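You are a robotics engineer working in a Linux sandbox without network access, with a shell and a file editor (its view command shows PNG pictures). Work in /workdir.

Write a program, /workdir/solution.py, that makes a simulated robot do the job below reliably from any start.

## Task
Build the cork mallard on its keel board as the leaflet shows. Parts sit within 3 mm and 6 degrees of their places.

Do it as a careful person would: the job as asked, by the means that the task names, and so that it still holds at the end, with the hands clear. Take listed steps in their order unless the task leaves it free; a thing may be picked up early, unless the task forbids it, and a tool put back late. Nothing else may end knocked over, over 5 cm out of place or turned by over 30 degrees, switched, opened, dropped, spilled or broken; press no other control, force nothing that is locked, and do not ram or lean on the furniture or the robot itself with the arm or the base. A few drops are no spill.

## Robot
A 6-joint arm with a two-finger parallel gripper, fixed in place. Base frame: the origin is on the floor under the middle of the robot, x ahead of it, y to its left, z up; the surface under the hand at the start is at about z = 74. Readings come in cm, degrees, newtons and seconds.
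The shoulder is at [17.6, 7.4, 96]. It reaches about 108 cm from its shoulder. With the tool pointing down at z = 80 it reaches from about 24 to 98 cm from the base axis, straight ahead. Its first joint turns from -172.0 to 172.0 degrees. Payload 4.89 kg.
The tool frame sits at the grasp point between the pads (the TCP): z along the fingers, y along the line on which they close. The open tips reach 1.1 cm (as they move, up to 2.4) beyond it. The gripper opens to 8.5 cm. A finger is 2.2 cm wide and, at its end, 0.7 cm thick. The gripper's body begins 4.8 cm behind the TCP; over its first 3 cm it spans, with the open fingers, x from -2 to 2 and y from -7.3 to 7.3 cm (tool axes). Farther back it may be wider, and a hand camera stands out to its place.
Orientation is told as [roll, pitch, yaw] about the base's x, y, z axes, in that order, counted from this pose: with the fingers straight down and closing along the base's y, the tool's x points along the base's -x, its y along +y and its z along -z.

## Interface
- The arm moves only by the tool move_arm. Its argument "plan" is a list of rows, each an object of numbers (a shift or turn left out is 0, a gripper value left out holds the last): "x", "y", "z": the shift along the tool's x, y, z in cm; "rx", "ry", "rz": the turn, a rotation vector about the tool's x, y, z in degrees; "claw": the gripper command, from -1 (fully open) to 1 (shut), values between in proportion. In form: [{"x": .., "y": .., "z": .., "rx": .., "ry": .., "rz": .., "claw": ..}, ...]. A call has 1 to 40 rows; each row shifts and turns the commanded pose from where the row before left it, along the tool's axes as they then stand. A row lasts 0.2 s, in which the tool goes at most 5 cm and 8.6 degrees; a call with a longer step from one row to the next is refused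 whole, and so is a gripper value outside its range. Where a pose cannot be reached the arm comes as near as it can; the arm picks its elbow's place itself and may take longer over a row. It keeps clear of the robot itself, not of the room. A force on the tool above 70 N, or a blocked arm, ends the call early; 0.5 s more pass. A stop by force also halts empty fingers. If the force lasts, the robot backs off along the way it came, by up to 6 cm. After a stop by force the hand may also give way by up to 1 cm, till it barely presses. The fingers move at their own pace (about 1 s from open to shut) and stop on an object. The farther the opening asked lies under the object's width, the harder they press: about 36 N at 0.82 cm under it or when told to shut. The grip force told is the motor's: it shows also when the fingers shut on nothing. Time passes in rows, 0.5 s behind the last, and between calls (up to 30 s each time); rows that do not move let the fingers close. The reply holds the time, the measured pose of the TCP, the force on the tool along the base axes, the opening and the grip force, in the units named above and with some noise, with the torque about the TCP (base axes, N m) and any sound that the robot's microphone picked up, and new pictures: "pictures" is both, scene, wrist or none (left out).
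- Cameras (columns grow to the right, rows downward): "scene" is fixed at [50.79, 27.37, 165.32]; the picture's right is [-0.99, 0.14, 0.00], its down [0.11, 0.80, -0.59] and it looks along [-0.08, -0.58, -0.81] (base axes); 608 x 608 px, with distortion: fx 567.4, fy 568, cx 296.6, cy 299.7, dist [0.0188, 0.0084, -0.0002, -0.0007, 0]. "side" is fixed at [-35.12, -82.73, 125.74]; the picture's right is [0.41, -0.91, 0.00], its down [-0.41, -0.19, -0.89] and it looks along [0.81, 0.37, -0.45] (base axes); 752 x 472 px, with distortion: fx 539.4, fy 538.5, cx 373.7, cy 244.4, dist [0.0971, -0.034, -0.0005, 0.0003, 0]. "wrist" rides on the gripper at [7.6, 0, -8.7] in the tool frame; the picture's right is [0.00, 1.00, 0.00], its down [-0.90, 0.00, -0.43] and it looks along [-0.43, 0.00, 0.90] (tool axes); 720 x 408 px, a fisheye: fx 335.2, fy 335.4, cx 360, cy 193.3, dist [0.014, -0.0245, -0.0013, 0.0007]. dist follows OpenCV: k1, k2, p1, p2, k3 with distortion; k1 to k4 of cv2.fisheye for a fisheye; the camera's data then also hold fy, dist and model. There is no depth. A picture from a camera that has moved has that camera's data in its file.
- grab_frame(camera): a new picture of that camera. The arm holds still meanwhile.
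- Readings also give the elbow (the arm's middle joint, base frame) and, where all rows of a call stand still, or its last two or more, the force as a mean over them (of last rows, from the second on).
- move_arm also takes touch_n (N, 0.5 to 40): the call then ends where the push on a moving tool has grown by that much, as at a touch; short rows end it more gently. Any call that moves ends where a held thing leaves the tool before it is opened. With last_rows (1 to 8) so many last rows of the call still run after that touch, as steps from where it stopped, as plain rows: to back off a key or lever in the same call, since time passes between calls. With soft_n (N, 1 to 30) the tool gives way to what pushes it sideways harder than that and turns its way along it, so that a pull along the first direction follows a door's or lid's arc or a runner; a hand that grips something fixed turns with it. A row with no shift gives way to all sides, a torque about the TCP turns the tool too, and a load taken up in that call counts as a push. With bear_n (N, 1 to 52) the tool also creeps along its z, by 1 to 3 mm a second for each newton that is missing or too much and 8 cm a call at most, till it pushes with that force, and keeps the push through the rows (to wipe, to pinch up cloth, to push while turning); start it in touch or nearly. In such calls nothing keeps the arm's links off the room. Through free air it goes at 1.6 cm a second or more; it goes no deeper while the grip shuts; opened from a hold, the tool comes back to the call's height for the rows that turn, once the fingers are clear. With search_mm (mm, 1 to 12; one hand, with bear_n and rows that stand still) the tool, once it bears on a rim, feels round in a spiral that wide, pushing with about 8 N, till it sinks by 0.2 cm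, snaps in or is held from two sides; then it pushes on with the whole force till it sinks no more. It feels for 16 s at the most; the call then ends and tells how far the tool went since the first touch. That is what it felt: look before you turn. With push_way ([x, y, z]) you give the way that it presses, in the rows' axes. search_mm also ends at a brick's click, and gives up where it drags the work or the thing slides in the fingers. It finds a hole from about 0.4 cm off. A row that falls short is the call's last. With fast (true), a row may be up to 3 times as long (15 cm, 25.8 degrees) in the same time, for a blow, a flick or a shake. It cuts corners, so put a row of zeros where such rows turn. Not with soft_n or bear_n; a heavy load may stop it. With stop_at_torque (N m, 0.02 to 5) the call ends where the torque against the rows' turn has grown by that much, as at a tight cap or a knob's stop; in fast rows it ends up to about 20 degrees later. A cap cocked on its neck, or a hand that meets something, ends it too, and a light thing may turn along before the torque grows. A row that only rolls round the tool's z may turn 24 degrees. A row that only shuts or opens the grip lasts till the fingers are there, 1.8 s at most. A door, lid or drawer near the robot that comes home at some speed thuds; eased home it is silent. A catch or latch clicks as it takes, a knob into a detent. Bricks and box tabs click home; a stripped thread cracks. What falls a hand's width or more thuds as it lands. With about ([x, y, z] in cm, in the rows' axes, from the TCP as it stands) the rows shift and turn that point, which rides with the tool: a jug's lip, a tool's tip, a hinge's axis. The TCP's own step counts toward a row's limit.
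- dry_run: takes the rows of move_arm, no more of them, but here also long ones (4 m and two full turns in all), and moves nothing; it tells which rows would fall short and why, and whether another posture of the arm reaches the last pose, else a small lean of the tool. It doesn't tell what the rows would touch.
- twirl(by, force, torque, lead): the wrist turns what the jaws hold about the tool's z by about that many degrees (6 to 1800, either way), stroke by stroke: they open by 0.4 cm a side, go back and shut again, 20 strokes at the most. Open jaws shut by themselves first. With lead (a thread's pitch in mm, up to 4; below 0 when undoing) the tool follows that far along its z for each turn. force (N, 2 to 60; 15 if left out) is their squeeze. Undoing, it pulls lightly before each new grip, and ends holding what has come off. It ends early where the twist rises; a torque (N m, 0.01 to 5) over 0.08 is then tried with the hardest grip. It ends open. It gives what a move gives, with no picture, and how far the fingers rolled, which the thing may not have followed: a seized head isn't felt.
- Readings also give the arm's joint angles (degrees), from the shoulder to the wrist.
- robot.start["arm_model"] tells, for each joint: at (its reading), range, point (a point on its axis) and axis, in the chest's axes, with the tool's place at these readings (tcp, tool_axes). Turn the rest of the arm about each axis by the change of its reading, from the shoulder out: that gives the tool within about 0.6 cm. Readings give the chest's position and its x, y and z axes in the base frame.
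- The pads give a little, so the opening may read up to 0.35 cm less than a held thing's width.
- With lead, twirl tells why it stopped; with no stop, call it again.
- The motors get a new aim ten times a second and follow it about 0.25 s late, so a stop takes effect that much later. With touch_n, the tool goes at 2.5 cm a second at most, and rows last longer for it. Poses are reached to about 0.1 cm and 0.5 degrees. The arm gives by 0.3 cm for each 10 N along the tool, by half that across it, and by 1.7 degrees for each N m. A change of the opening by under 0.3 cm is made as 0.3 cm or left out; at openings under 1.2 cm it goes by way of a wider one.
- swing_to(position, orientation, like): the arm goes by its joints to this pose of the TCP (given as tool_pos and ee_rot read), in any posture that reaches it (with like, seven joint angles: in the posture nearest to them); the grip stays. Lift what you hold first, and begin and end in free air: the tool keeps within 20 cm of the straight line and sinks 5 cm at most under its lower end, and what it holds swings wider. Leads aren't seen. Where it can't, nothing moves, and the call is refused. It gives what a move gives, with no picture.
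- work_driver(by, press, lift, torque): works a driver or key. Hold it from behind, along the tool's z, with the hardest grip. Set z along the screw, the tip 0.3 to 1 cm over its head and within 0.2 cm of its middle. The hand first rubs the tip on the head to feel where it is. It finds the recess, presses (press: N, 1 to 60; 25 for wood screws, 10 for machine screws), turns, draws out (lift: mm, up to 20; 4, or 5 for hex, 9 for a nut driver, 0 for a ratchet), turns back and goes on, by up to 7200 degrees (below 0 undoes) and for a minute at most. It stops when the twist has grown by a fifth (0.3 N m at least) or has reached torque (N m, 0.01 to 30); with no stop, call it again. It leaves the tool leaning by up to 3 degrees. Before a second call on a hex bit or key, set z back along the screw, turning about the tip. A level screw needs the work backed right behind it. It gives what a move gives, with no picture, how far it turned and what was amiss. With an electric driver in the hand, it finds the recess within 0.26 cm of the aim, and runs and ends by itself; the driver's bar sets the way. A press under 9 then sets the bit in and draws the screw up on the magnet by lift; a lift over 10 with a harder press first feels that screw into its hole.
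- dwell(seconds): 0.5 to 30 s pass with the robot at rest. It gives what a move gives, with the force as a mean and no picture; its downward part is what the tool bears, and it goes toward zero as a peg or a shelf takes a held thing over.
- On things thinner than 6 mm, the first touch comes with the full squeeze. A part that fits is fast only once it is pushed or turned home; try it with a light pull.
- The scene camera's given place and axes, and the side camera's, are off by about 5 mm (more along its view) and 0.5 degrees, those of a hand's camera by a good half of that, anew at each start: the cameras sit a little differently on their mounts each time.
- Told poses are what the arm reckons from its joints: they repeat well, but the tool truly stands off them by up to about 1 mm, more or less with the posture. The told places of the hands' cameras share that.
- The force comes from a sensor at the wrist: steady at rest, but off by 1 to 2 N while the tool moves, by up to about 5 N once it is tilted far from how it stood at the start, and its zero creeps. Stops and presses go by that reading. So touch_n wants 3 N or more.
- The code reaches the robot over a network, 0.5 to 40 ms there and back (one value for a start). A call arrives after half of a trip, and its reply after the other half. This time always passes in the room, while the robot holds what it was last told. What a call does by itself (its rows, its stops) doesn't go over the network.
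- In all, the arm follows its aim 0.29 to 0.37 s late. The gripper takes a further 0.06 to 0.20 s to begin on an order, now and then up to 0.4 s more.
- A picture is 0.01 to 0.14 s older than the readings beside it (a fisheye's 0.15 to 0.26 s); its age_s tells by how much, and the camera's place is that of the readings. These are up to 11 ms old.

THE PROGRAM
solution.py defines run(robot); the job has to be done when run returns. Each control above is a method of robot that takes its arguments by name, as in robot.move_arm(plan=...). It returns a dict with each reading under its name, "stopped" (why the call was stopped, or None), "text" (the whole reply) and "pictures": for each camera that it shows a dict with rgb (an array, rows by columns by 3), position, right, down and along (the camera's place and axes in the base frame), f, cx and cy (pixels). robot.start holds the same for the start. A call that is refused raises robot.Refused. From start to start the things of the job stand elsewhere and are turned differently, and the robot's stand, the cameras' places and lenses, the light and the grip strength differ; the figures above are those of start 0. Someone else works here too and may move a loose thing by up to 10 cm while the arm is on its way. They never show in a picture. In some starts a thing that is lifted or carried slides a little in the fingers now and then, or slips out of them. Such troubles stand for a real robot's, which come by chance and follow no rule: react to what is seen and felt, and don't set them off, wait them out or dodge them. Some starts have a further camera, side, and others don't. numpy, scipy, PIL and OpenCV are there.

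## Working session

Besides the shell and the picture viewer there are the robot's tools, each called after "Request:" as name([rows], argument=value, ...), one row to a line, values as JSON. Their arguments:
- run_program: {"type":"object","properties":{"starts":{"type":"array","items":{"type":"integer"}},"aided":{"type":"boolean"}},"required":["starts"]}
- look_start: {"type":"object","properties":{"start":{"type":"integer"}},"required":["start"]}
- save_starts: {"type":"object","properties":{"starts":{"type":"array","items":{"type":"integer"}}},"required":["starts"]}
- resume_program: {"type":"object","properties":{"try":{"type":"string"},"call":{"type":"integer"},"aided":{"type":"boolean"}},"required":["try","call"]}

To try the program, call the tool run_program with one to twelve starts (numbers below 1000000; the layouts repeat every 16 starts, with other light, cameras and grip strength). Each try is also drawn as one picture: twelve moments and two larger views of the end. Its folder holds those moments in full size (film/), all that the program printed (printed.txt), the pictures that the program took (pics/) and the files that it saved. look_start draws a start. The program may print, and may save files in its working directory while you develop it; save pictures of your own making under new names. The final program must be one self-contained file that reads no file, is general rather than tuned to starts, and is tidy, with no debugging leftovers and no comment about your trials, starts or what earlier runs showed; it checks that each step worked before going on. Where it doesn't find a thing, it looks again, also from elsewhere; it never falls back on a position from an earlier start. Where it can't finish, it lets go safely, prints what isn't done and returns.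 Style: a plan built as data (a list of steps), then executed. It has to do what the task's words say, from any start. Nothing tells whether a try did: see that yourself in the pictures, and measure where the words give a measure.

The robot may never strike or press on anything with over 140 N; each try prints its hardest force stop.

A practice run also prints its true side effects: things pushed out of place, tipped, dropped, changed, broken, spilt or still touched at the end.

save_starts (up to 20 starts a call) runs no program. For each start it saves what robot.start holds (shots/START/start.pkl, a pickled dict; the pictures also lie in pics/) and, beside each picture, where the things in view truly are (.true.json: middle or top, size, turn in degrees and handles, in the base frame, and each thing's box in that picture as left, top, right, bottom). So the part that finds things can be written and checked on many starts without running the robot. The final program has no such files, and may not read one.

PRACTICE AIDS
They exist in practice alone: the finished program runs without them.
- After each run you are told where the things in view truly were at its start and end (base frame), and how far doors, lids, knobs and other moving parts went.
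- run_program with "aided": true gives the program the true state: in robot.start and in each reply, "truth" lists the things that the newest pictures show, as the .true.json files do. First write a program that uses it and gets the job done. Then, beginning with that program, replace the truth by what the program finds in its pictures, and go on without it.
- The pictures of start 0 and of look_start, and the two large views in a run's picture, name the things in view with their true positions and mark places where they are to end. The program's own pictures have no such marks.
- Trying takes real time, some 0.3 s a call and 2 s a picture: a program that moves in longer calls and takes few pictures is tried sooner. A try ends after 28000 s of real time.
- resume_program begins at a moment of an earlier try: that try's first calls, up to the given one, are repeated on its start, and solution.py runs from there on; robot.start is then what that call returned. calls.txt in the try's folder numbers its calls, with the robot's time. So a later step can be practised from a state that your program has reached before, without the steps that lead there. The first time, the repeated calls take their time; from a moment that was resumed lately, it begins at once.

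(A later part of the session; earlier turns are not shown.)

```bash
cd /workdir && cat src/e_arm.py src/f_bench.py src/f_hunt.py src/g_plan.py
```

```text
# ---------------------------------------------------------------- the arm

def tool_pose(reading):
    result = pose(reading["tool_pos"])
    result[:3, :3] = Rotation.from_euler("xyz", reading["ee_rot"], degrees=True).as_matrix() @ DOWN[:3, :3]
    return result


class Arm:
    """Knows the arm's build, keeps track of its commanded pose ('aim') and turns poses into rows."""

    def __init__(self, robot):
        self.robot = robot
        model = robot.start["arm_model"]
        chest = np.asarray(robot.start["chest position"], float)
        points, axes = np.asarray(model["point"]) + chest, np.asarray(model["axis"])
        self.base = points[0]
        self.upper_arm, self.forearm = (norm(np.cross(points[b] - points[a], axes[1])) for a, b in ((1, 3), (3, 4)))
        self.offset = (points[6] - points[0]) @ axes[1]
        self.link = abs((points[6] - points[5]) @ axes[5])
        self.hand = (model["tcp"] + chest - points[5]) @ axes[6]
        self.roll_limit = model["range"][6][1] - 4
        self.claw = 1 - 2 * min(robot.start["gripper_width"] / FULL_OPENING, 1)
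        self.read(robot.start)
        self.aim = self.tool

    def read(self, reading):
        self.reading = reading
        self.tool = tool_pose(reading)
        self.opening = reading["gripper_width"]
        self.force = np.asarray(reading.get("mean force", reading["contact_force"]), float)

    def posture(self, tool):
        """For a tool pose: the wrist (from the base), the first joint's angle, the elbow's axis and the wrist's link."""
        wrist = tool[:3, 3] - self.hand * tool[:3, 2] - self.base
        swing = np.arctan2(wrist[1], wrist[0]) - np.arcsin(min(self.offset / np.hypot(*wrist[:2]), 1))
        axis = np.array([-np.sin(swing), np.cos(swing), 0])
        return wrist, np.degrees(swing), axis, unit(np.cross(axis, tool[:3, 2]))

    def spare(self, tool):
        """How much reach is left."""
        wrist, _, axis, link = self.posture(tool)
        return self.upper_arm + self.forearm - norm(np.cross(wrist + self.link * link, axis))

    def roll(self, tool):
        """The last joint's angle."""
        link = self.posture(tool)[3]
        return np.degrees(np.arctan2(-link @ tool[:3, 1], link @ tool[:3, 0]))

    def reaches(self, tool):
        return self.spare(tool) > 0.6 and abs(self.roll(tool)) < self.roll_limit

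    def inward(self, tool, distance):
        return shifted(tool, distance * unit((self.base - tool[:3, 3]) * (1, 1, 0)))

    def within_reach(self, tool):
        """The pose, drawn toward the base as far as needed."""
        for _ in range(40):
            if self.spare(tool) > 0.6:
                break
            tool = self.inward(tool, 1)
        return tool

    def balls(self, tool):
        """The middles and radii of balls that hold the wrist and the forearm."""
        wrist, _, axis, link = self.posture(tool)
        bend = wrist + self.link * link
        end = bend - (bend @ axis) * axis
        cosine = min((end @ end + self.forearm ** 2 - self.upper_arm ** 2) / (2 * norm(end) * self.forearm), 1)
        to_elbow = np.cross(unit(end), axis) * np.sqrt(1 - cosine ** 2) - unit(end) * cosine
        middles = [wrist, bend, (bend + end) / 2] + [end + length * to_elbow for length in (0, 8, 16, 24, 32)]
        return self.base + middles, np.array([7.3] * 4 + [6.2] * 4)

    def heading(self, tool):
        """The tool's heading, counted so that the last joint stays in its range between any two, and its lean."""
        lean = turn_between(-EZ, tool[:3, 2])
        rough = self.posture(tool)[1] - self.roll(tool)
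        return rough + wrap(yaw_of(pose(turn=-lean) @ tool @ DOWN) - rough), lean

    def turning(self, tool):
        """How far the hand has to turn to get to that pose."""
        return abs(self.heading(tool)[0] - self.heading(self.aim)[0])

    def between(self, first, last, step):
        """Poses on the straight way from the first (left out) to the last, a row apart."""
        start, end = (np.hstack([tool[:3, 3], *self.heading(tool)]) for tool in (first, last))
        change = end - start
        count = int(np.ceil(max(norm(change[:3]) / step, (abs(change[3]) + norm(change[4:])) / 8.2, 1e-3)))
        rows = np.linspace(start, end, count + 1)[1:]
        return list(pose(rows[:, :3], rows[:, 4:]) @ spins(rows[:, 3]) @ DOWN)

    def follow(self, poses, **options):
        """Go through the poses, a row each; False if the arm was stopped on the way."""
        for first in range(0, len(poses), 40):
            path = [self.aim] + poses[first:first + 40]
            steps = [inverse(before) @ after for before, after in zip(path, path[1:])]
            rows = [dict(zip(("x", "y", "z", "rx", "ry", "rz", "claw"),
                             np.round([*step[:3, 3], *turn_of(step), self.claw], 5).tolist())) for step in steps]
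            self.read(self.robot.move_arm(plan=rows, **options))
            self.aim = path[-1]
            if self.reading["stopped"]:
                self.aim = self.tool
                if "row's line" in self.reading["stopped"]:
                    way = unit(path[-1][:3, 3] - path[0][:3, 3])
                    nearest = min(path, key=lambda tool: norm(tool[:3, 3] - self.tool[:3, 3]))
                    self.aim = shifted(nearest, way * ((self.tool[:3, 3] - nearest[:3, 3]) @ way))
                return False
        return True

    def move(self, *targets, step=4.5, **options):
        """Go straight to each target in turn, halting at each; False if the arm was stopped on the way."""
        poses = []
        for first, last in zip((self.aim,) + targets, targets):
            poses += self.between(first, last, step) + [last]
        return self.follow(poses, **options)

    def trim(self):
        """In free air, take the commanded pose to lie within the arm's usual error of the measured one."""
        shift, turn = self.tool[:3, 3] - self.aim[:3, 3], turn_of(self.tool @ inverse(self.aim))
        aim = pose(turn=turn - np.clip(turn, -0.45, 0.45)) @ self.aim
        aim[:3, 3] = self.aim[:3, 3] + shift - np.clip(shift, -0.12, 0.12)
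        self.aim = aim

    def rest(self, **options):
        self.follow([self.aim] * 2, **options)

    def set_opening(self, opening):
        claw = float(np.clip(1 - 2 * opening / FULL_OPENING, -1, 1))
        if claw != self.claw:
            self.claw = claw
            self.rest()

    def view(self):
        """A new picture of the hand camera."""
        self.rest(pictures="wrist")
        return View(self.reading["pictures"]["wrist"], self.tool, self.opening)


# ---------------------------------------------------------------- what is on the table, and the room it leaves

TABLE_Z = 74.0
TRAVEL_HEIGHT = 7.5  # clears the tallest loose part
FAR = 3.0  # gaps wider than this count as this


class Load(NamedTuple):
    """A part in the fingers."""
    part: Thing
    hold: np.ndarray  # its pose in the tool frame
    width: float
    depth: float  # how far the fingertips reach past the line on which it may swing
    bias: np.ndarray = np.eye(4)  # how far off a picture puts it
    score: float = 0.75  # how well a picture fitted it when it was gripped


class Bench:
    """What is known to be on the table."""

    def __init__(self, plan):
        self.plan = plan
        self.top = TABLE_Z
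        self.cells = None
        self.leaflet, self.built, self.loose = [], [], []

    @property
    def standing(self):
        return self.leaflet + self.built

    @property
    def steps_left(self):
        return self.plan[sum(thing.kind not in (CRADLE, KEEL) for thing in self.built):]

    @property
    def wanted(self):
        return [step.kind for step in self.steps_left]

    def step_for(self, kind):
        return self.steps_left[self.wanted.index(kind)]

    def seats(self, step):
        """The poses in which the step's part is in its place."""
        bases = [thing.place for thing in self.built if thing.kind is step.onto] or self.seats(self.step_for(step.onto))
        return bases[0] @ pose(step.seat) @ spins(step.kind.turns)

    def when_due(self, kind):
        """This bench with the duck as high as it will be when a part of that kind is due."""
        later = copy.copy(self)
        earlier_steps = self.steps_left[:self.wanted.index(kind)]
        later.built = self.built + [Thing(step.kind, self.seats(step)[0]) for step in earlier_steps]
        return later

    def next_part(self, kind):
        """The loose part of that kind to see to next: one that is lost comes first. None if one isn't listed."""
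        listed = [thing for thing in self.loose if thing.kind is kind]
        if len(listed) < self.wanted.count(kind):
            return None
        return max(listed, key=lambda thing: (thing.lost, thing.quality))

    def stands_flat(self, thing):
        return thing.tilt < 4 and abs(thing.heights.min() - self.top) < 0.4

    def set_flat(self, thing):
        """The thing's place, were it standing exactly upright on the table."""
        return flat(*thing.place[:2, 3], self.top - thing.kind.shape.low[2], yaw_of(thing.place))

    def ground_below(self, point):
        """Where something that falls from the point comes down."""
        points = skins_of(self.built)
        return np.array([*point[:2], points[np.linalg.norm(points[:, :2] - point[:2], axis=1) < 2, 2].max(initial=self.top)])

    def hidden(self, points, eye):
        """The share of the points that the duck or the leaflet hides from the eye."""
        return np.any([thing.kind.shape.covers(apply(inverse(thing.place), eye), apply(inverse(thing.place), points))
                       for thing in self.standing], 0).mean()

    def take_in(self, finds):
        """Note the best finds of loose parts; a part that wasn't seen stays listed where it was."""
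        taken = []
        for thing in best_first(finds) + best_first(self.loose):
            alike = sum(other.kind is thing.kind for other in taken)
            if alike < self.wanted.count(thing.kind) and (thing.lost or not any(overlap(thing, other) for other in taken)):
                taken.append(thing)
        self.loose = taken

    def add_to_duck(self, part):
        self.loose = [thing for thing in self.loose if thing is not part]
        self.built.append(part)

    def lose_last(self):
        """Note that the last part fitted has come off the duck."""
        part = self.built.pop()
        part.quality = 0.0
        self.loose.append(part)


def skins_of(things):
    return np.concatenate([np.zeros((0, 3))] + [apply(thing.place, thing.kind.shape.skin) for thing in things])


def mismatch(kind, first, last):
    """How far any corner of a part moves from one place to the other."""
    return np.linalg.norm(apply(first, kind.shape.corners) - apply(last, kind.shape.corners), axis=1).max()


def overlap(first, second):
    """Whether two finds take up the same room."""
    def share_within(one, other):
        points = apply(inverse(other.place) @ one.place, one.kind.shape.skin[::10])
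        inside = np.any([solid.holds(points, 0.3) for solid in other.kind.shape.solids], 0)
        return np.mean(inside & ~other.kind.shape.hollow.holds(points) if other.kind.shape.hollow else inside)

    return norm(first.middle - second.middle) < 20 and max(share_within(first, second), share_within(second, first)) > 0.35


def hand_boxes(opening):
    return np.concatenate([hand_blocks(opening), HAND_REAR])


def gap_to_boxes(boxes, points):
    points = points[((points > boxes[:, 0].min(0) - FAR) & (points < boxes[:, 1].max(0) + FAR)).all(1)]
    outside = np.maximum(np.maximum(boxes[:, :1] - points, points - boxes[:, 1:]), 0)
    return np.sqrt(np.sum(outside ** 2, -1).min(initial=FAR ** 2))


@cache
def hand_corners(opening):
    return np.concatenate([block(*box) for box in hand_boxes(opening)])


def lowest_of_hand(tools, opening):
    """The height of the hand's lowest corner, for one tool pose or many."""
    return apply_each(tools, hand_corners(opening))[..., 2].min(-1)


class Room:
    """Measures how much room the arm and its load have, among all things but the given ones."""

    def __init__(self, arm, bench, but):
        self.arm, self.top = arm, bench.top
        self.points = skins_of([thing for thing in bench.standing + bench.loose if thing not in but])
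        self.tree = KDTree(self.points)

    def gap(self, tool, opening, load=None):
        """The least distance to other things; for the wrist and forearm, to the table too."""
        middles, radii = self.arm.balls(tool)
        gaps = [(np.minimum(self.tree.query(middles, distance_upper_bound=12)[0], middles[:, 2] - self.top) - radii).min(),
                gap_to_boxes(hand_boxes(opening), apply(inverse(tool), self.points))]
        if load:
            shape = load.part.kind.shape
            gaps.append(gap_to_boxes(np.array([(shape.low, shape.high)]), apply(inverse(tool @ load.hold), self.points)))
        return min(gaps)

    def height(self, tool, opening, load=None):
        """How far the hand and its load are above the table."""
        lowest = lowest_of_hand(tool, opening)
        if load:
            lowest = min(lowest, apply(tool @ load.hold, load.part.kind.shape.corners)[:, 2].min())
        return lowest - self.top

    def way_out(self, end, opening):
        """Where the hand can rise freely: at that pose, or else farther back along its fingers."""
        def least_gap(distance):
            tools = [backed_off(end, back) for back in range(1, distance + 1)]
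            tools += [shifted(backed_off(end, distance), rise * EZ) for rise in range(1, 14)]
            return min(0.8, *[self.gap(tool, opening) for tool in tools]) - distance / 50

        distances = [distance for distance in (3, 6, 9) if self.arm.reaches(backed_off(end, distance))]
        return backed_off(end, max([0, *distances], key=least_gap)) if least_gap(0) < 0.75 else end

    def route(self, start, target, opening, load, step):
        """Stops on a clear way to the target: out, up, across over the loose parts, down and in."""
        arm = self.arm

        def along(stops):
            return [tool for first, last in zip(stops, stops[1:]) for tool in arm.between(first, last, step)]

        def least_gap(poses, enough):
            return min([enough] + [self.gap(tool, opening, load) if arm.spare(tool) > 0.3 else -1 for tool in poses])

        if norm(start[:3, 3] - target[:3, 3]) < 12 and least_gap(along([start, target])[:-1], 1.2) >= 1.2:
            return [target]
        exit_, entry = self.way_out(start, opening), self.way_out(target, opening)
        best, best_merit = None, -np.inf
        for lift, draw in sorted(itertools.product(range(0, 30, 2), (0, 10, 20)), key=sum):
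            first, last = (arm.within_reach(shifted(end, EZ * max(TRAVEL_HEIGHT + lift - self.height(end, opening, load), 0)))
                           for end in (exit_, entry))
            stops = [first, arm.inward(first, draw), arm.inward(last, draw), last] if draw else [first, last]
            crossing = along(stops)[:-1]
            merit = least_gap(crossing, 1.6) + 3 * least_gap(along([exit_, first])[:-1] + along([last, entry])[:-1], 0.3)
            merit += min([0] + [self.height(tool, opening, load) - 4 for tool in crossing])
            if merit > best_merit + 0.05:
                best, best_merit = stops, merit
            if merit > 2.45:
                break
        return [exit_] * (exit_ is not start) + best + [entry] * (entry is not target) + [target]


# ---------------------------------------------------------------- finding a part that has fallen

class Hunt:
    """Seeks a part that may lie any way, in what the views show beyond the things that are known."""

    def __init__(self, kind, views, mount, bench):
        self.kind, self.views, self.mount, self.bench = kind, views, mount, bench
        self.known = bench.standing + [thing for thing in bench.loose if not thing.lost]
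        self.cameras = [inverse(view.camera(mount)) for view in views]
        self.gains = [self.gain_picture(view, camera) for view, camera in zip(views, self.cameras)]
        self.chance = np.random.default_rng(0)

    def gain_picture(self, view, camera):
        """For each pixel, how much better the part explains its colour than what should show there."""
        def region(points):
            return view.region(apply(camera, points))

        own, blue = self.kind.looks[view.labels], likeness("table")[view.labels]
        expected = np.where(region(at_height(MAP[self.bench.cells], self.bench.top)), blue, np.maximum(own, blue))
        for thing in self.known:
            within = np.any([region(apply(thing.place, solid.skin)) for solid in thing.kind.shape.solids], 0)
            within = cv2.dilate(within.astype(np.uint8), np.ones((5, 5))) > 0
            looks = np.minimum(thing.kind.looks[view.labels], own + 0.15)
            expected = np.where(within, np.maximum(expected, looks), expected)
        hand = np.any([region(apply(view.tool, solid.skin)) for solid in view.hand], 0)
        return np.where(hand | (view.labels == UNSEEN), 0, own - expected)

    def evidence(self, places):
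        """For each place, the gain over the part's faces that show there, and how much of them shows."""
        points, normals = self.kind.shape.facets
        gain, area = np.zeros((2, len(places)))
        for view, camera, gains in zip(self.views, self.cameras, self.gains):
            frames = camera @ places
            seen = apply_each(frames, points)
            facing = np.maximum(-np.sum(unit(seen) * (normals @ np.swapaxes(frames[:, :3, :3], 1, 2)), -1), 0)
            gain += np.sum(facing * gains[view.index(seen)], 1)
            area += facing.sum(1)
        return gain, area

    def above_table(self, places, settled=False):
        """The places, raised out of the table; those that are 'settled' are also lowered onto it."""
        sunk = self.bench.top - apply_each(places, self.kind.shape.corners)[..., 2].min(1)
        return pose(np.outer(np.where(settled, sunk, np.maximum(sunk, 0)), EZ)) @ places

    def scatter(self, cells, count=8000):
        """Random places of the part that meet a spot where something unexplained shows in the views."""
        kind, chance = self.kind, self.chance
        spots = np.concatenate([at_height(MAP[cells], self.bench.top + z) for z in np.arange(0.7, 18, 1.2)])
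        shares = np.mean([gains[view.index(apply(camera, spots))]
                          for view, camera, gains in zip(self.views, self.cameras, self.gains)], 0)
        weights = np.maximum(shares - 0.2, 1e-4) ** 3
        spots = spots[chance.choice(len(spots), count, p=weights / weights.sum())]
        resting = chance.random(count) < 0.4
        turns = np.where(resting[:, None, None], spins(chance.uniform(0, 360, count)) @ chance.choice(kind.rests, count),
                         pose(turn=Rotation.from_quat(chance.normal(size=(count, 4))).as_rotvec(degrees=True)))
        anchors = apply_each(turns, chance.choice(kind.shape.facets[0], count)[:, None])[:, 0]
        return self.above_table(pose(spots - anchors) @ turns, resting & (spots[:, 2] < self.bench.top + 4))

    def climb(self, places):
        """Nudge each of the best places toward more gain, and weed out the worse ones as it goes."""
        scale = np.repeat((0.35 + 0.08 * self.kind.shape.radius, 10), 3)
        for count, share in ((300, 1), (200, 1), (140, 0.8), (100, 0.6), (70, 0.5), (50, 0.4), (40, 0.3), (30, 0.2)):
            places = places[np.argsort(-self.evidence(places)[0])[:count]]
            for _ in range(2):
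                nudges = self.chance.normal(size=(6, count, 6)) * share * scale
                copies = np.concatenate([places, self.above_table(self.kind.nudged(places, nudges).reshape(-1, 4, 4))])
                places = copies.reshape(7, count, 4, 4)[self.evidence(copies)[0].reshape(7, -1).argmax(0), np.arange(count)]
        return places[np.argsort(-self.evidence(places)[0])]

    def lacks_blot(self, place):
        """Whether the part's main colour shows in every view where, at that place, its dark mark should."""
        labels = [view.labels[view.index(apply(camera @ place, point))] for point in self.kind.blot
                  for view, camera in zip(self.views, self.cameras) if inverse(camera @ place)[2, 3] > point[2]]
        return bool(labels) and self.kind.credits[0, labels].min() > 0.5

    def refine(self, place):
        """The part as its edges put it. Where they leave it in doubt, it is rather right side up."""
        def fit_from(start):
            return fit_shape(shape, start, self.views, self.mount, (1, 1, 1, 8, 8, 8), pose(apply(start, shape.middle)),
                             self.known, (12, 8, 5, 3, 2, 2))

        shape = self.kind.shape
        fit = fit_from(place)
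        if self.lacks_blot(fit.place):
            fit = fit_from(fit.place @ pose(shape.solids[0].points.max(0) * EZ, 180 * EX))
        gain, area = self.evidence(fit.place[None])
        shows = float(np.clip(gain[0] / area[0] / 0.4, 0, 1))
        return Thing(self.kind, fit.place, fit.score * shows ** 0.5 * (1 if fit.place[2, 2] > -0.3 else 0.96))

    def search(self, cells, guess=None):
        """The likeliest finds within those cells of the map, best first."""
        kind, starts = self.kind, []
        flips = kind.nudged(np.eye(4), 180 * np.eye(4, 6, 3)[::-1])
        places = np.concatenate([[guess.place] if guess else np.zeros((0, 4, 4)), self.climb(self.scatter(cells))])
        for place in (places[:, None] @ flips).reshape(-1, 4, 4):
            if (len(starts) < 24 and not (kind.reversible and place[2, 2] < 0)
                    and all(mismatch(kind, place, start) > 0.25 * kind.shape.radius for start in starts)):
                starts.append(place)
        return best_first([self.refine(start) for start in starts])


# ---------------------------------------------------------------- the plan

class Hole(NamedTuple):
    """A hole (or tenon) of a part, and the distance from the seat at which it meets its pin (or socket)."""
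    at: tuple
    mouth: float


class Step(NamedTuple):
    """Fit a part: its seat on an earlier part, the way it goes there, and its holes in the order that they engage."""
    kind: Kind
    onto: Kind
    seat: tuple
    way: np.ndarray
    holes: list


def onto_pins(kind, x, z, *pins):
    return Step(kind, KEEL, (x, 0, z), -EZ, [Hole((pin_x - x, 0, 0), top - z) for pin_x, top in pins])


POST, DOWEL, NOTCH = (POST_X, POST_TOP), (DOWEL_X, DOWEL_TOP), (DOWEL_X - 2.5, 5.23)
PLAN = [
    onto_pins(WEIGHT, PEG_XS[0], 0, (PEG_XS[0], PEG_TOP)),
    onto_pins(WEIGHT, PEG_XS[1], 0, (PEG_XS[1], PEG_TOP)),
    onto_pins(TAN_RING, 0, 0, POST, DOWEL),
    onto_pins(DARK_RING, 0, 1.75, POST, DOWEL),
    onto_pins(NOTCHED_RING, 0, 3.48, POST, DOWEL),
    onto_pins(TAIL, DOWEL_X, 4.18, DOWEL, NOTCH),
    onto_pins(BACK, 0, 5.17, POST, DOWEL),
    onto_pins(COLLAR, POST_X, 6.05, POST),
    onto_pins(HEAD, POST_X, 6.96, POST),
    Step(BILL, HEAD, (3.42, 0, 2.57), -EX, [Hole((-1.5, 0, 0.876), 1.5)]),
]
```

```bash
cd /workdir && cat src/h_choose.py src/i_work.py
```

```text
# ---------------------------------------------------------------- choosing grips and places to set things down

GRIP_PLAY = 1.6  # how much wider than a part the fingers open to take it
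RELEASE_PLAY = 1.0
APPROACH = 4.0
LOOK_BACK = 6.0  # how far behind a grip the hand stands to look at the part
HOVER = 1.3  # how far before its first pin a part is held and measured
MOST_LEAN = 56.0


class Grasp(NamedTuple):
    tool: np.ndarray
    load: Load
    cost: float


class Landing(NamedTuple):
    """How to let go of a part: the tool's pose, and how the part will then lie."""
    tool: np.ndarray
    place: np.ndarray
    cost: float


def grasps_of(part, grips, table, pitches, rolls=(0,), slides=(0,)):
    """The ways to take the part that keep the hand off the table; the more natural ones cost less."""
    turn, pitch, roll, slide, share = np.array(list(itertools.product(
        part.kind.turns, pitches, rolls, slides, (1, 0.6)))).T
    found = []
    for number, grip in enumerate(grips):
        reach = np.column_stack([slide, 0 * slide, share * grip.depth - tip_reach(grip.width)])
        tools = part.place @ spins(turn) @ grip.frame @ spins(pitch, EY) @ spins(roll, EX) @ pose(reach)
        lean = angle_between(tools[:, :3, 2], -EZ)
        costs = lean / 15 + np.minimum(np.abs(pitch), 20) / 30 + np.abs(roll) / 4 + 3 * np.abs(slide) + 3 * (1 - share)
        costs += 4 * np.abs(tools[:, 2, 1]) + 0.25 * min(number, 3)
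        lowest = np.minimum(lowest_of_hand(tools, grip.width), lowest_of_hand(tools, grip.width + GRIP_PLAY))
        lift = np.maximum(table + grip.clearance - lowest, 0)
        tools, costs = pose(np.outer(lift, EZ)) @ tools, costs + 5 * lift
        usable = (lean < MOST_LEAN) & (lift < np.minimum(0.8, 0.1 + lean / 60))
        found += [Grasp(tool, Load(part, inverse(tool) @ part.place, grip.width, depth), cost)
                  for tool, depth, cost in zip(tools[usable], share[usable] * grip.depth, costs[usable])]
    return found


def landings_of(load):
    """The ways to set the load down over the origin, the best first: upright, or else more so than it lay."""
    kind, tool = load.part.kind, inverse(load.hold)
    found = []
    for rest in kind.rests:
        tilt, to_plumb = angle_between(rest[:3, 2], EZ), turn_between((rest @ tool)[:3, 2], -EZ)
        corners, centroid = apply(rest, kind.shape.corners), apply(rest, kind.shape.centroid)
        most = kind.rights_from if tilt < 1 else min(kind.rights_from, 20)
        for slant in np.unique(np.minimum(np.linspace(0, most, 5), norm(to_plumb))):
            lean = norm(to_plumb) - slant
            tipping = pose(turn=slant * unit(to_plumb))
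            heel = corners[(corners @ tipping[2, :3]).argmin()]
            overhang = apply(tipping, centroid - heel)
            falls_back = slant == 0 or overhang @ np.cross(EZ, unit(to_plumb)) > 0.1 * overhang[2]
            if lean > MOST_LEAN + 8 or not falls_back:
                continue
            held = shifted(tipping @ rest @ tool, heel * (1, 1, 0) - apply(tipping, heel))
            drop = max(0.15 - lowest_of_hand(held, load.width + RELEASE_PLAY), 0)
            cost = lean / 15 + max(lean - 50, 0) / 10 + slant / 12 + 3 * drop
            if tilt > 1:
                cost += 2 + tilt / 10 + 6 * (tilt > load.part.tilt - 25)
            if drop < 0.8:
                found.append(Landing(shifted(held, drop * EZ), rest, cost))
    return sorted(found, key=lambda landing: landing.cost)


def leeway(kind):
    """How far the hand draws back from a part that may fall over onto it."""
    return max(kind.shape.radius, LOOK_BACK)


def cheapest(options, added_cost):
    """The option that costs least with the added cost; None if that is endless."""
    best, least = None, np.inf
    for option in sorted(options, key=lambda option: option.cost):
        if option.cost >= least:
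            break
        cost = option.cost + added_cost(option)
        if cost < least:
            best, least = option, cost
    return best


class Chooser:
    """Weighs the ways to handle the part of a step, with the things as they now lie."""

    def __init__(self, arm, bench, step, movable, failed):
        """The hand may touch the 'movable' things; 'failed' lists its poses that came to nothing."""
        self.arm, self.bench, self.step, self.failed = arm, bench, step, failed
        self.room = Room(arm, bench, movable)

    def repeats(self, tool):
        return sum(norm(other[:3, 3] - tool[:3, 3]) < 1.2 and norm(turn_of(inverse(other) @ tool)) < 20
                   for other in self.failed)

    def least_gap(self, tools, opening):
        """The hand's room at these poses; below zero if one is out of reach."""
        if not all(self.arm.reaches(tool) for tool in tools):
            return -1.0
        return min(self.room.gap(tool, opening) for tool in tools)

    def taking_cost(self, grasp):
        tools = [backed_off(grasp.tool, distance) for distance in (0, 2, APPROACH, LOOK_BACK)]
        gap = self.least_gap(tools, grasp.load.width + GRIP_PLAY)
        if gap < 0.05:
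            return np.inf
        return 4 * max(0.7 - gap, 0) + 2 * self.repeats(grasp.tool) + self.arm.turning(grasp.tool) / 1800

    def seats(self, load):
        """The seats at which the load, held as it is, can be fitted."""
        for seat in self.bench.seats(self.step):
            tool = seat @ inverse(load.hold)
            hover = shifted(tool, -(self.step.holes[0].mouth + HOVER) * seat[:3, :3] @ self.step.way)
            if (angle_between(tool[:3, 2], -EZ) < 30
                    and self.least_gap([tool, hover, backed_off(tool, 2)], load.width + RELEASE_PLAY) > 0.05):
                yield seat

    def can_fit(self, load):
        return any(True for _ in self.seats(load))

    def best_seat(self, load):
        """The seat at which the fingers close across the duck and the camera sees the load best, or None."""
        def cost(seat):
            tool = seat @ inverse(load.hold)
            hidden = self.bench.hidden(apply(seat, load.part.kind.marks), apply(tool, HAND_CAMERA))
            return abs(tool[:3, 1] @ self.bench.built[0].place[:3, 0]) + 3 * hidden + self.arm.turning(tool) / 1800

        return min(self.seats(load), key=cost, default=None)

    def fitting_grasp(self, part):
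        """A grasp by which the part can be taken from where it lies and fitted, or None."""
        def added_cost(grasp):
            cost = self.taking_cost(grasp)
            return cost if cost < np.inf and self.can_fit(grasp.load) else np.inf

        grasps = grasps_of(part, part.kind.grips, self.bench.top, (0, -8, 8, -16, 16), slides=(0, -0.5, 0.5))
        return cheapest(grasps, added_cost)

    def fetching_grasp(self, part):
        """A grasp by which the part can be moved and set more upright, or None."""
        def added_cost(grasp):
            clear = gap_to_boxes(hand_boxes(grasp.load.width + RELEASE_PLAY), apply(grasp.load.hold, part.kind.shape.skin))
            return self.taking_cost(grasp) if clear else np.inf

        grips = [*part.kind.grips, *part.kind.spare_grips]
        grasps = grasps_of(part, grips, self.bench.top, range(-180, 180, 9), rolls=(0, -8, 8, -15, 15))
        return cheapest([grasp._replace(cost=grasp.cost + landings[0].cost)
                         for grasp in grasps if (landings := landings_of(grasp.load))], added_cost)

    def landing(self, load):
        """Where and how to set the load down: on a free patch of the table, and so that it can then be fitted."""
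        kind = load.part.kind
        free = np.minimum(distances_from(cells_of(self.room.points)), distances_from(~self.bench.cells) - 2)
        spots = at_height(MAP[::4, ::4][free[::4, ::4] > 3], self.bench.top)
        distances = np.linalg.norm(spots - self.arm.aim[:3, 3], axis=1)
        options = []
        for landing in landings_of(load)[:4]:
            for spin in spins(range(0, 360, 30)):
                outline = apply(spin @ landing.place, np.concatenate([kind.shape.corners, kind.marks]))
                gaps = free[map_index(spots[:, None] + outline)].min(1)
                turning = abs(wrap(yaw_of(spin @ landing.tool) - yaw_of(self.arm.aim)))
                costs = landing.cost + distances / 40 + np.maximum(6 - gaps, 0) / 3 + turning / 900
                options += [Landing(frame @ landing.tool, frame @ landing.place, cost)
                            for frame, cost in zip(pose(spots[gaps > 1.5]) @ spin, costs[gaps > 1.5])]

        def has_room(landing):
            tools = [landing.tool, shifted(landing.tool, APPROACH * EZ), backed_off(landing.tool, leeway(kind))]
            return (self.arm.spare(landing.tool) > 5 and not self.repeats(landing.tool)
                    and self.least_gap(tools, load.width + GRIP_PLAY) > 1)

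        def serves(landing):
            part = Thing(kind, landing.place)
            return not self.bench.stands_flat(part) or self.fitting_grasp(part)

        roomy = list(itertools.islice(filter(has_room, sorted(options, key=lambda landing: landing.cost)), 60))
        return next(itertools.chain(filter(serves, roomy), roomy), None)


# ---------------------------------------------------------------- moving about and looking

class Trouble(Exception):
    """A try at something went wrong."""


class Worker:
    """Moves the hand clear of things, looks about, and keeps the bench's list up to date."""

    SURVEY_HEIGHT = 32.0
    # Places to look from (ahead, to the left, heading), counted from the keel board as seen from the base.
    SURVEYS = [[(-10, 25, -12), (-10, 0, 0), (-10, -25, 12)], [(4, -30, 70), (2, 0, 150), (4, 30, -70), (-24, 0, 0)]]
    WIDE_REACHES = (24, 16, 10, 6, 4, 3, 2, 2)

    def __init__(self, robot, plan):
        self.robot = robot
        self.arm = Arm(robot)
        self.bench = Bench(plan)
        self.mount = np.zeros(6)
        self.load = None

    def room(self):
        return Room(self.arm, self.bench, [self.load.part] if self.load else [])

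    def move(self, *targets, **options):
        """As Arm.move, and watching that the load stays in the fingers."""
        arrived = self.arm.move(*targets, **options)
        self.watch_load()
        return arrived

    def watch_load(self):
        stop = self.arm.reading["stopped"] or ""
        if self.load and (self.arm.opening < self.load.width / 2 or "left the tool" in stop):
            self.load.part.place, self.load.part.quality = self.arm.tool @ self.load.hold, 0.0
            self.load = None
            raise Trouble("it slipped from the fingers")

    def travel(self, target):
        step = 3.0 if self.load else 4.5
        if not self.move(*self.room().route(self.arm.aim, target, self.arm.opening, self.load, step), step=step):
            raise Trouble("the arm was stopped on its way")
        self.arm.trim()

    def withdraw(self, distance=LOOK_BACK):
        """Draw the hand back along its fingers."""
        self.move(self.arm.within_reach(backed_off(self.arm.aim, distance)), step=2.0)

    def look_from(self, tool):
        self.travel(tool)
        self.arm.set_opening(FULL_OPENING)
        return self.arm.view()

    def look_round(self, point, distance, count=3):
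        """Views of a point from up to 'count' sides."""
        arm, room, views = self.arm, self.room(), []
        sideways = unit(np.cross(point - arm.base, EZ))
        spots = [(pose(point, lean * sideways) @ hand_at(0, 0, distance + farther, heading), lean / 15 + farther / 4)
                 for farther in (0, 5, 10, 15) for lean in (0, 15, 30, 45) for heading in range(0, 360, 30)]
        spots = [(tool, cost + 5 * self.bench.hidden([point], apply(tool, HAND_CAMERA)))
                 for tool, cost in spots if arm.reaches(tool)]
        for _ in range(count):
            for tool, _ in sorted(spots, key=lambda spot: spot[1] + arm.turning(spot[0]) / 360):
                if (all(norm(apply(tool, HAND_CAMERA) - view.told[:3, 3]) > 10 for view in views)
                        and room.gap(tool, FULL_OPENING) > 1.2 and room.height(tool, FULL_OPENING) > 3):
                    views.append(self.look_from(tool))
                    break
        if not views:
            raise Trouble("there is no room to look at it")
        return views

    def survey(self, centre, spots):
        """Views of the whole table from above everything on it."""
        outward = np.degrees(np.arctan2(centre[1], centre[0]))
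        frame = flat(*centre[:2], self.bench.top + self.SURVEY_HEIGHT, outward)
        tools = [self.arm.within_reach(frame @ hand_at(x, y, 0, heading)) for x, y, heading in spots]
        if norm(tools[0][:3, 3] - self.arm.aim[:3, 3]) > norm(tools[-1][:3, 3] - self.arm.aim[:3, 3]):
            tools.reverse()
        return [self.look_from(tool) for tool in tools if self.arm.reaches(tool)]

    def finder(self, views):
        return Finder(views, self.mount, self.bench.standing)

    def take_stock(self, views, but=None):
        """Note the parts that stand upright on the table in these views."""
        bench, finder = self.bench, self.finder(views)
        cells = distances_from(bench.cells) < 8
        bench.take_in(best_first([thing for kind in dict.fromkeys(bench.wanted) if kind is not but
                                  for thing in finder.search(kind, bench.top, cells)], 0.35))

    def get_bearings(self):
        """Find the table, the leaflet, the keel board and the parts."""
        bench = self.bench
        finder = Finder([View(self.robot.grab_frame(camera="scene")["pictures"]["scene"])], self.mount)
        cells = finder.table_cells(bench.top)
        self.place_leaflet(finder, cells)
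        keel = self.seek_keel(finder, cells)
        centre = keel[:3, 3] if keel is not None else MAP[cells].mean(0) if cells.any() else self.arm.aim[:3, 3]
        self.move(shifted(self.arm.aim, EZ * max(bench.top + self.SURVEY_HEIGHT - self.arm.aim[2, 3], 0)))
        views = []
        for spots in self.SURVEYS:
            views += self.survey(centre, spots)
            finder = Finder(views, self.mount)
            bench.cells = finder.table_cells(bench.top)
            self.place_leaflet(finder, bench.cells)
            keel = self.seek_keel(finder, bench.cells)
            if keel is not None:
                self.stand_keel(keel)
                views += self.measure_keel(keel)
                self.place_leaflet(Finder(views, self.mount), bench.cells)
                self.take_stock(views)
                return
        raise Trouble("the keel board wasn't found")

    def place_leaflet(self, finder, cells):
        """Find the leaflet, whose stand the arm has to keep clear of, or measure it anew."""
        if self.bench.leaflet:
            finds = [finder.refine(LEAFLET, self.bench.leaflet[0].place, (2, 2, 0, 0, 0, 3), reaches=self.WIDE_REACHES)]
        else:
            finds = finder.search(LEAFLET, self.bench.top + LEAFLET.shape.low[2], distances_from(cells) < 20, most=4)
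        if finds and finds[0].quality > 0.4:
            self.bench.leaflet = [Thing(STAND, finds[0].place)]

    def seek_keel(self, finder, cells):
        finds = finder.search(KEEL, self.bench.top + KEEL_HEIGHT + KEEL.shape.low[2], cells)
        return finds[0].place if finds and finds[0].quality > 0.3 else None

    def stand_keel(self, place):
        self.bench.built = [Thing(CRADLE, place), Thing(KEEL, place)]

    def measure_keel(self, keel):
        """Measure the keel board by sight and by touch, and with it how the hand camera is mounted."""
        arm = self.arm
        tools = [next((tool for tool in keel @ hand_at(x, 0, z, heading) @ spins((0, 20, -20)) if arm.reaches(tool)), None)
                 for x, z, heading in ((3, 12, 0), (0, 13, 90), (-3, 12, 180), (0, 13, 270))]
        views = [self.look_from(tool) for tool in sorted((tool for tool in tools if tool is not None), key=arm.roll)]
        fit = fit_shape(KEEL.shape, keel, views, self.mount, (1, 1, 1, 0, 0, 3), reaches=self.WIDE_REACHES, mount_spread=0.5)
        if fit.score < 0.6:
            raise Trouble("the keel board wasn't where it was seen")
        keel = fit.place
        self.stand_keel(keel)
        touch = min(keel @ hand_at(np.mean(PEG_XS), 0, tip_reach(0), 0) @ spins((180, 0)), key=lambda tool: not arm.reaches(tool))
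        self.travel(backed_off(touch, 10))
        arm.set_opening(0)
        self.move(backed_off(touch, 2.5), step=2.0)
        touched = not self.move(backed_off(touch, -1.5), step=0.2, touch_n=4)
        rise = arm.tool[2, 3] - tip_reach(arm.opening) - keel[2, 3]
        self.move(backed_off(touch, 3.5), backed_off(touch, 3.5) @ pose(-2 * EX))
        if not touched or abs(rise) > 1.2:
            raise Trouble("the keel board wasn't felt where it was seen")
        views.append(arm.view())
        fit = fit_shape(KEEL.shape, shifted(keel, rise * EZ), views, fit.mount, (1, 1, 0, 0, 0, 3),
                        reaches=self.WIDE_REACHES[1:], mount_spread=1.0)
        self.mount, self.bench.top = fit.mount, fit.place[2, 3] - KEEL_HEIGHT
        self.stand_keel(fit.place)
        return views

    def check_duck(self):
        """Measure the duck anew by its uppermost large part, and see that the small ones on it are still there."""
        bench = self.bench
        anchor = [thing for thing in bench.built if thing.kind.large][-1]
        views = self.look_round((anchor.middle + bench.built[-1].middle) / 2, 13)
        finder = Finder(views, self.mount, bench.built[bench.built.index(anchor) + 1:])
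        finds = [finder.refine(anchor.kind, anchor.place, (1, 1, 0, 0, 0, 3), reaches=self.WIDE_REACHES[1:])]
        if finds[0].quality < 0.35:
            finds = finder.search(anchor.kind, anchor.heights.min(), cells_near(anchor.middle, 15))
        if not finds or finds[0].quality < 0.35:
            raise Trouble("the duck isn't as it was left")
        if mismatch(anchor.kind, anchor.place, finds[0].place) > 0.2:
            change = finds[0].place @ inverse(anchor.place)
            for thing in bench.built:
                thing.place = change @ thing.place
        while (last := bench.built[-1]) is not anchor:
            if Finder(views, self.mount).refine(last.kind, last.place, (0.15, 0.15, 0, 0, 0, 2)).quality > 0.2:
                break
            bench.lose_last()
```

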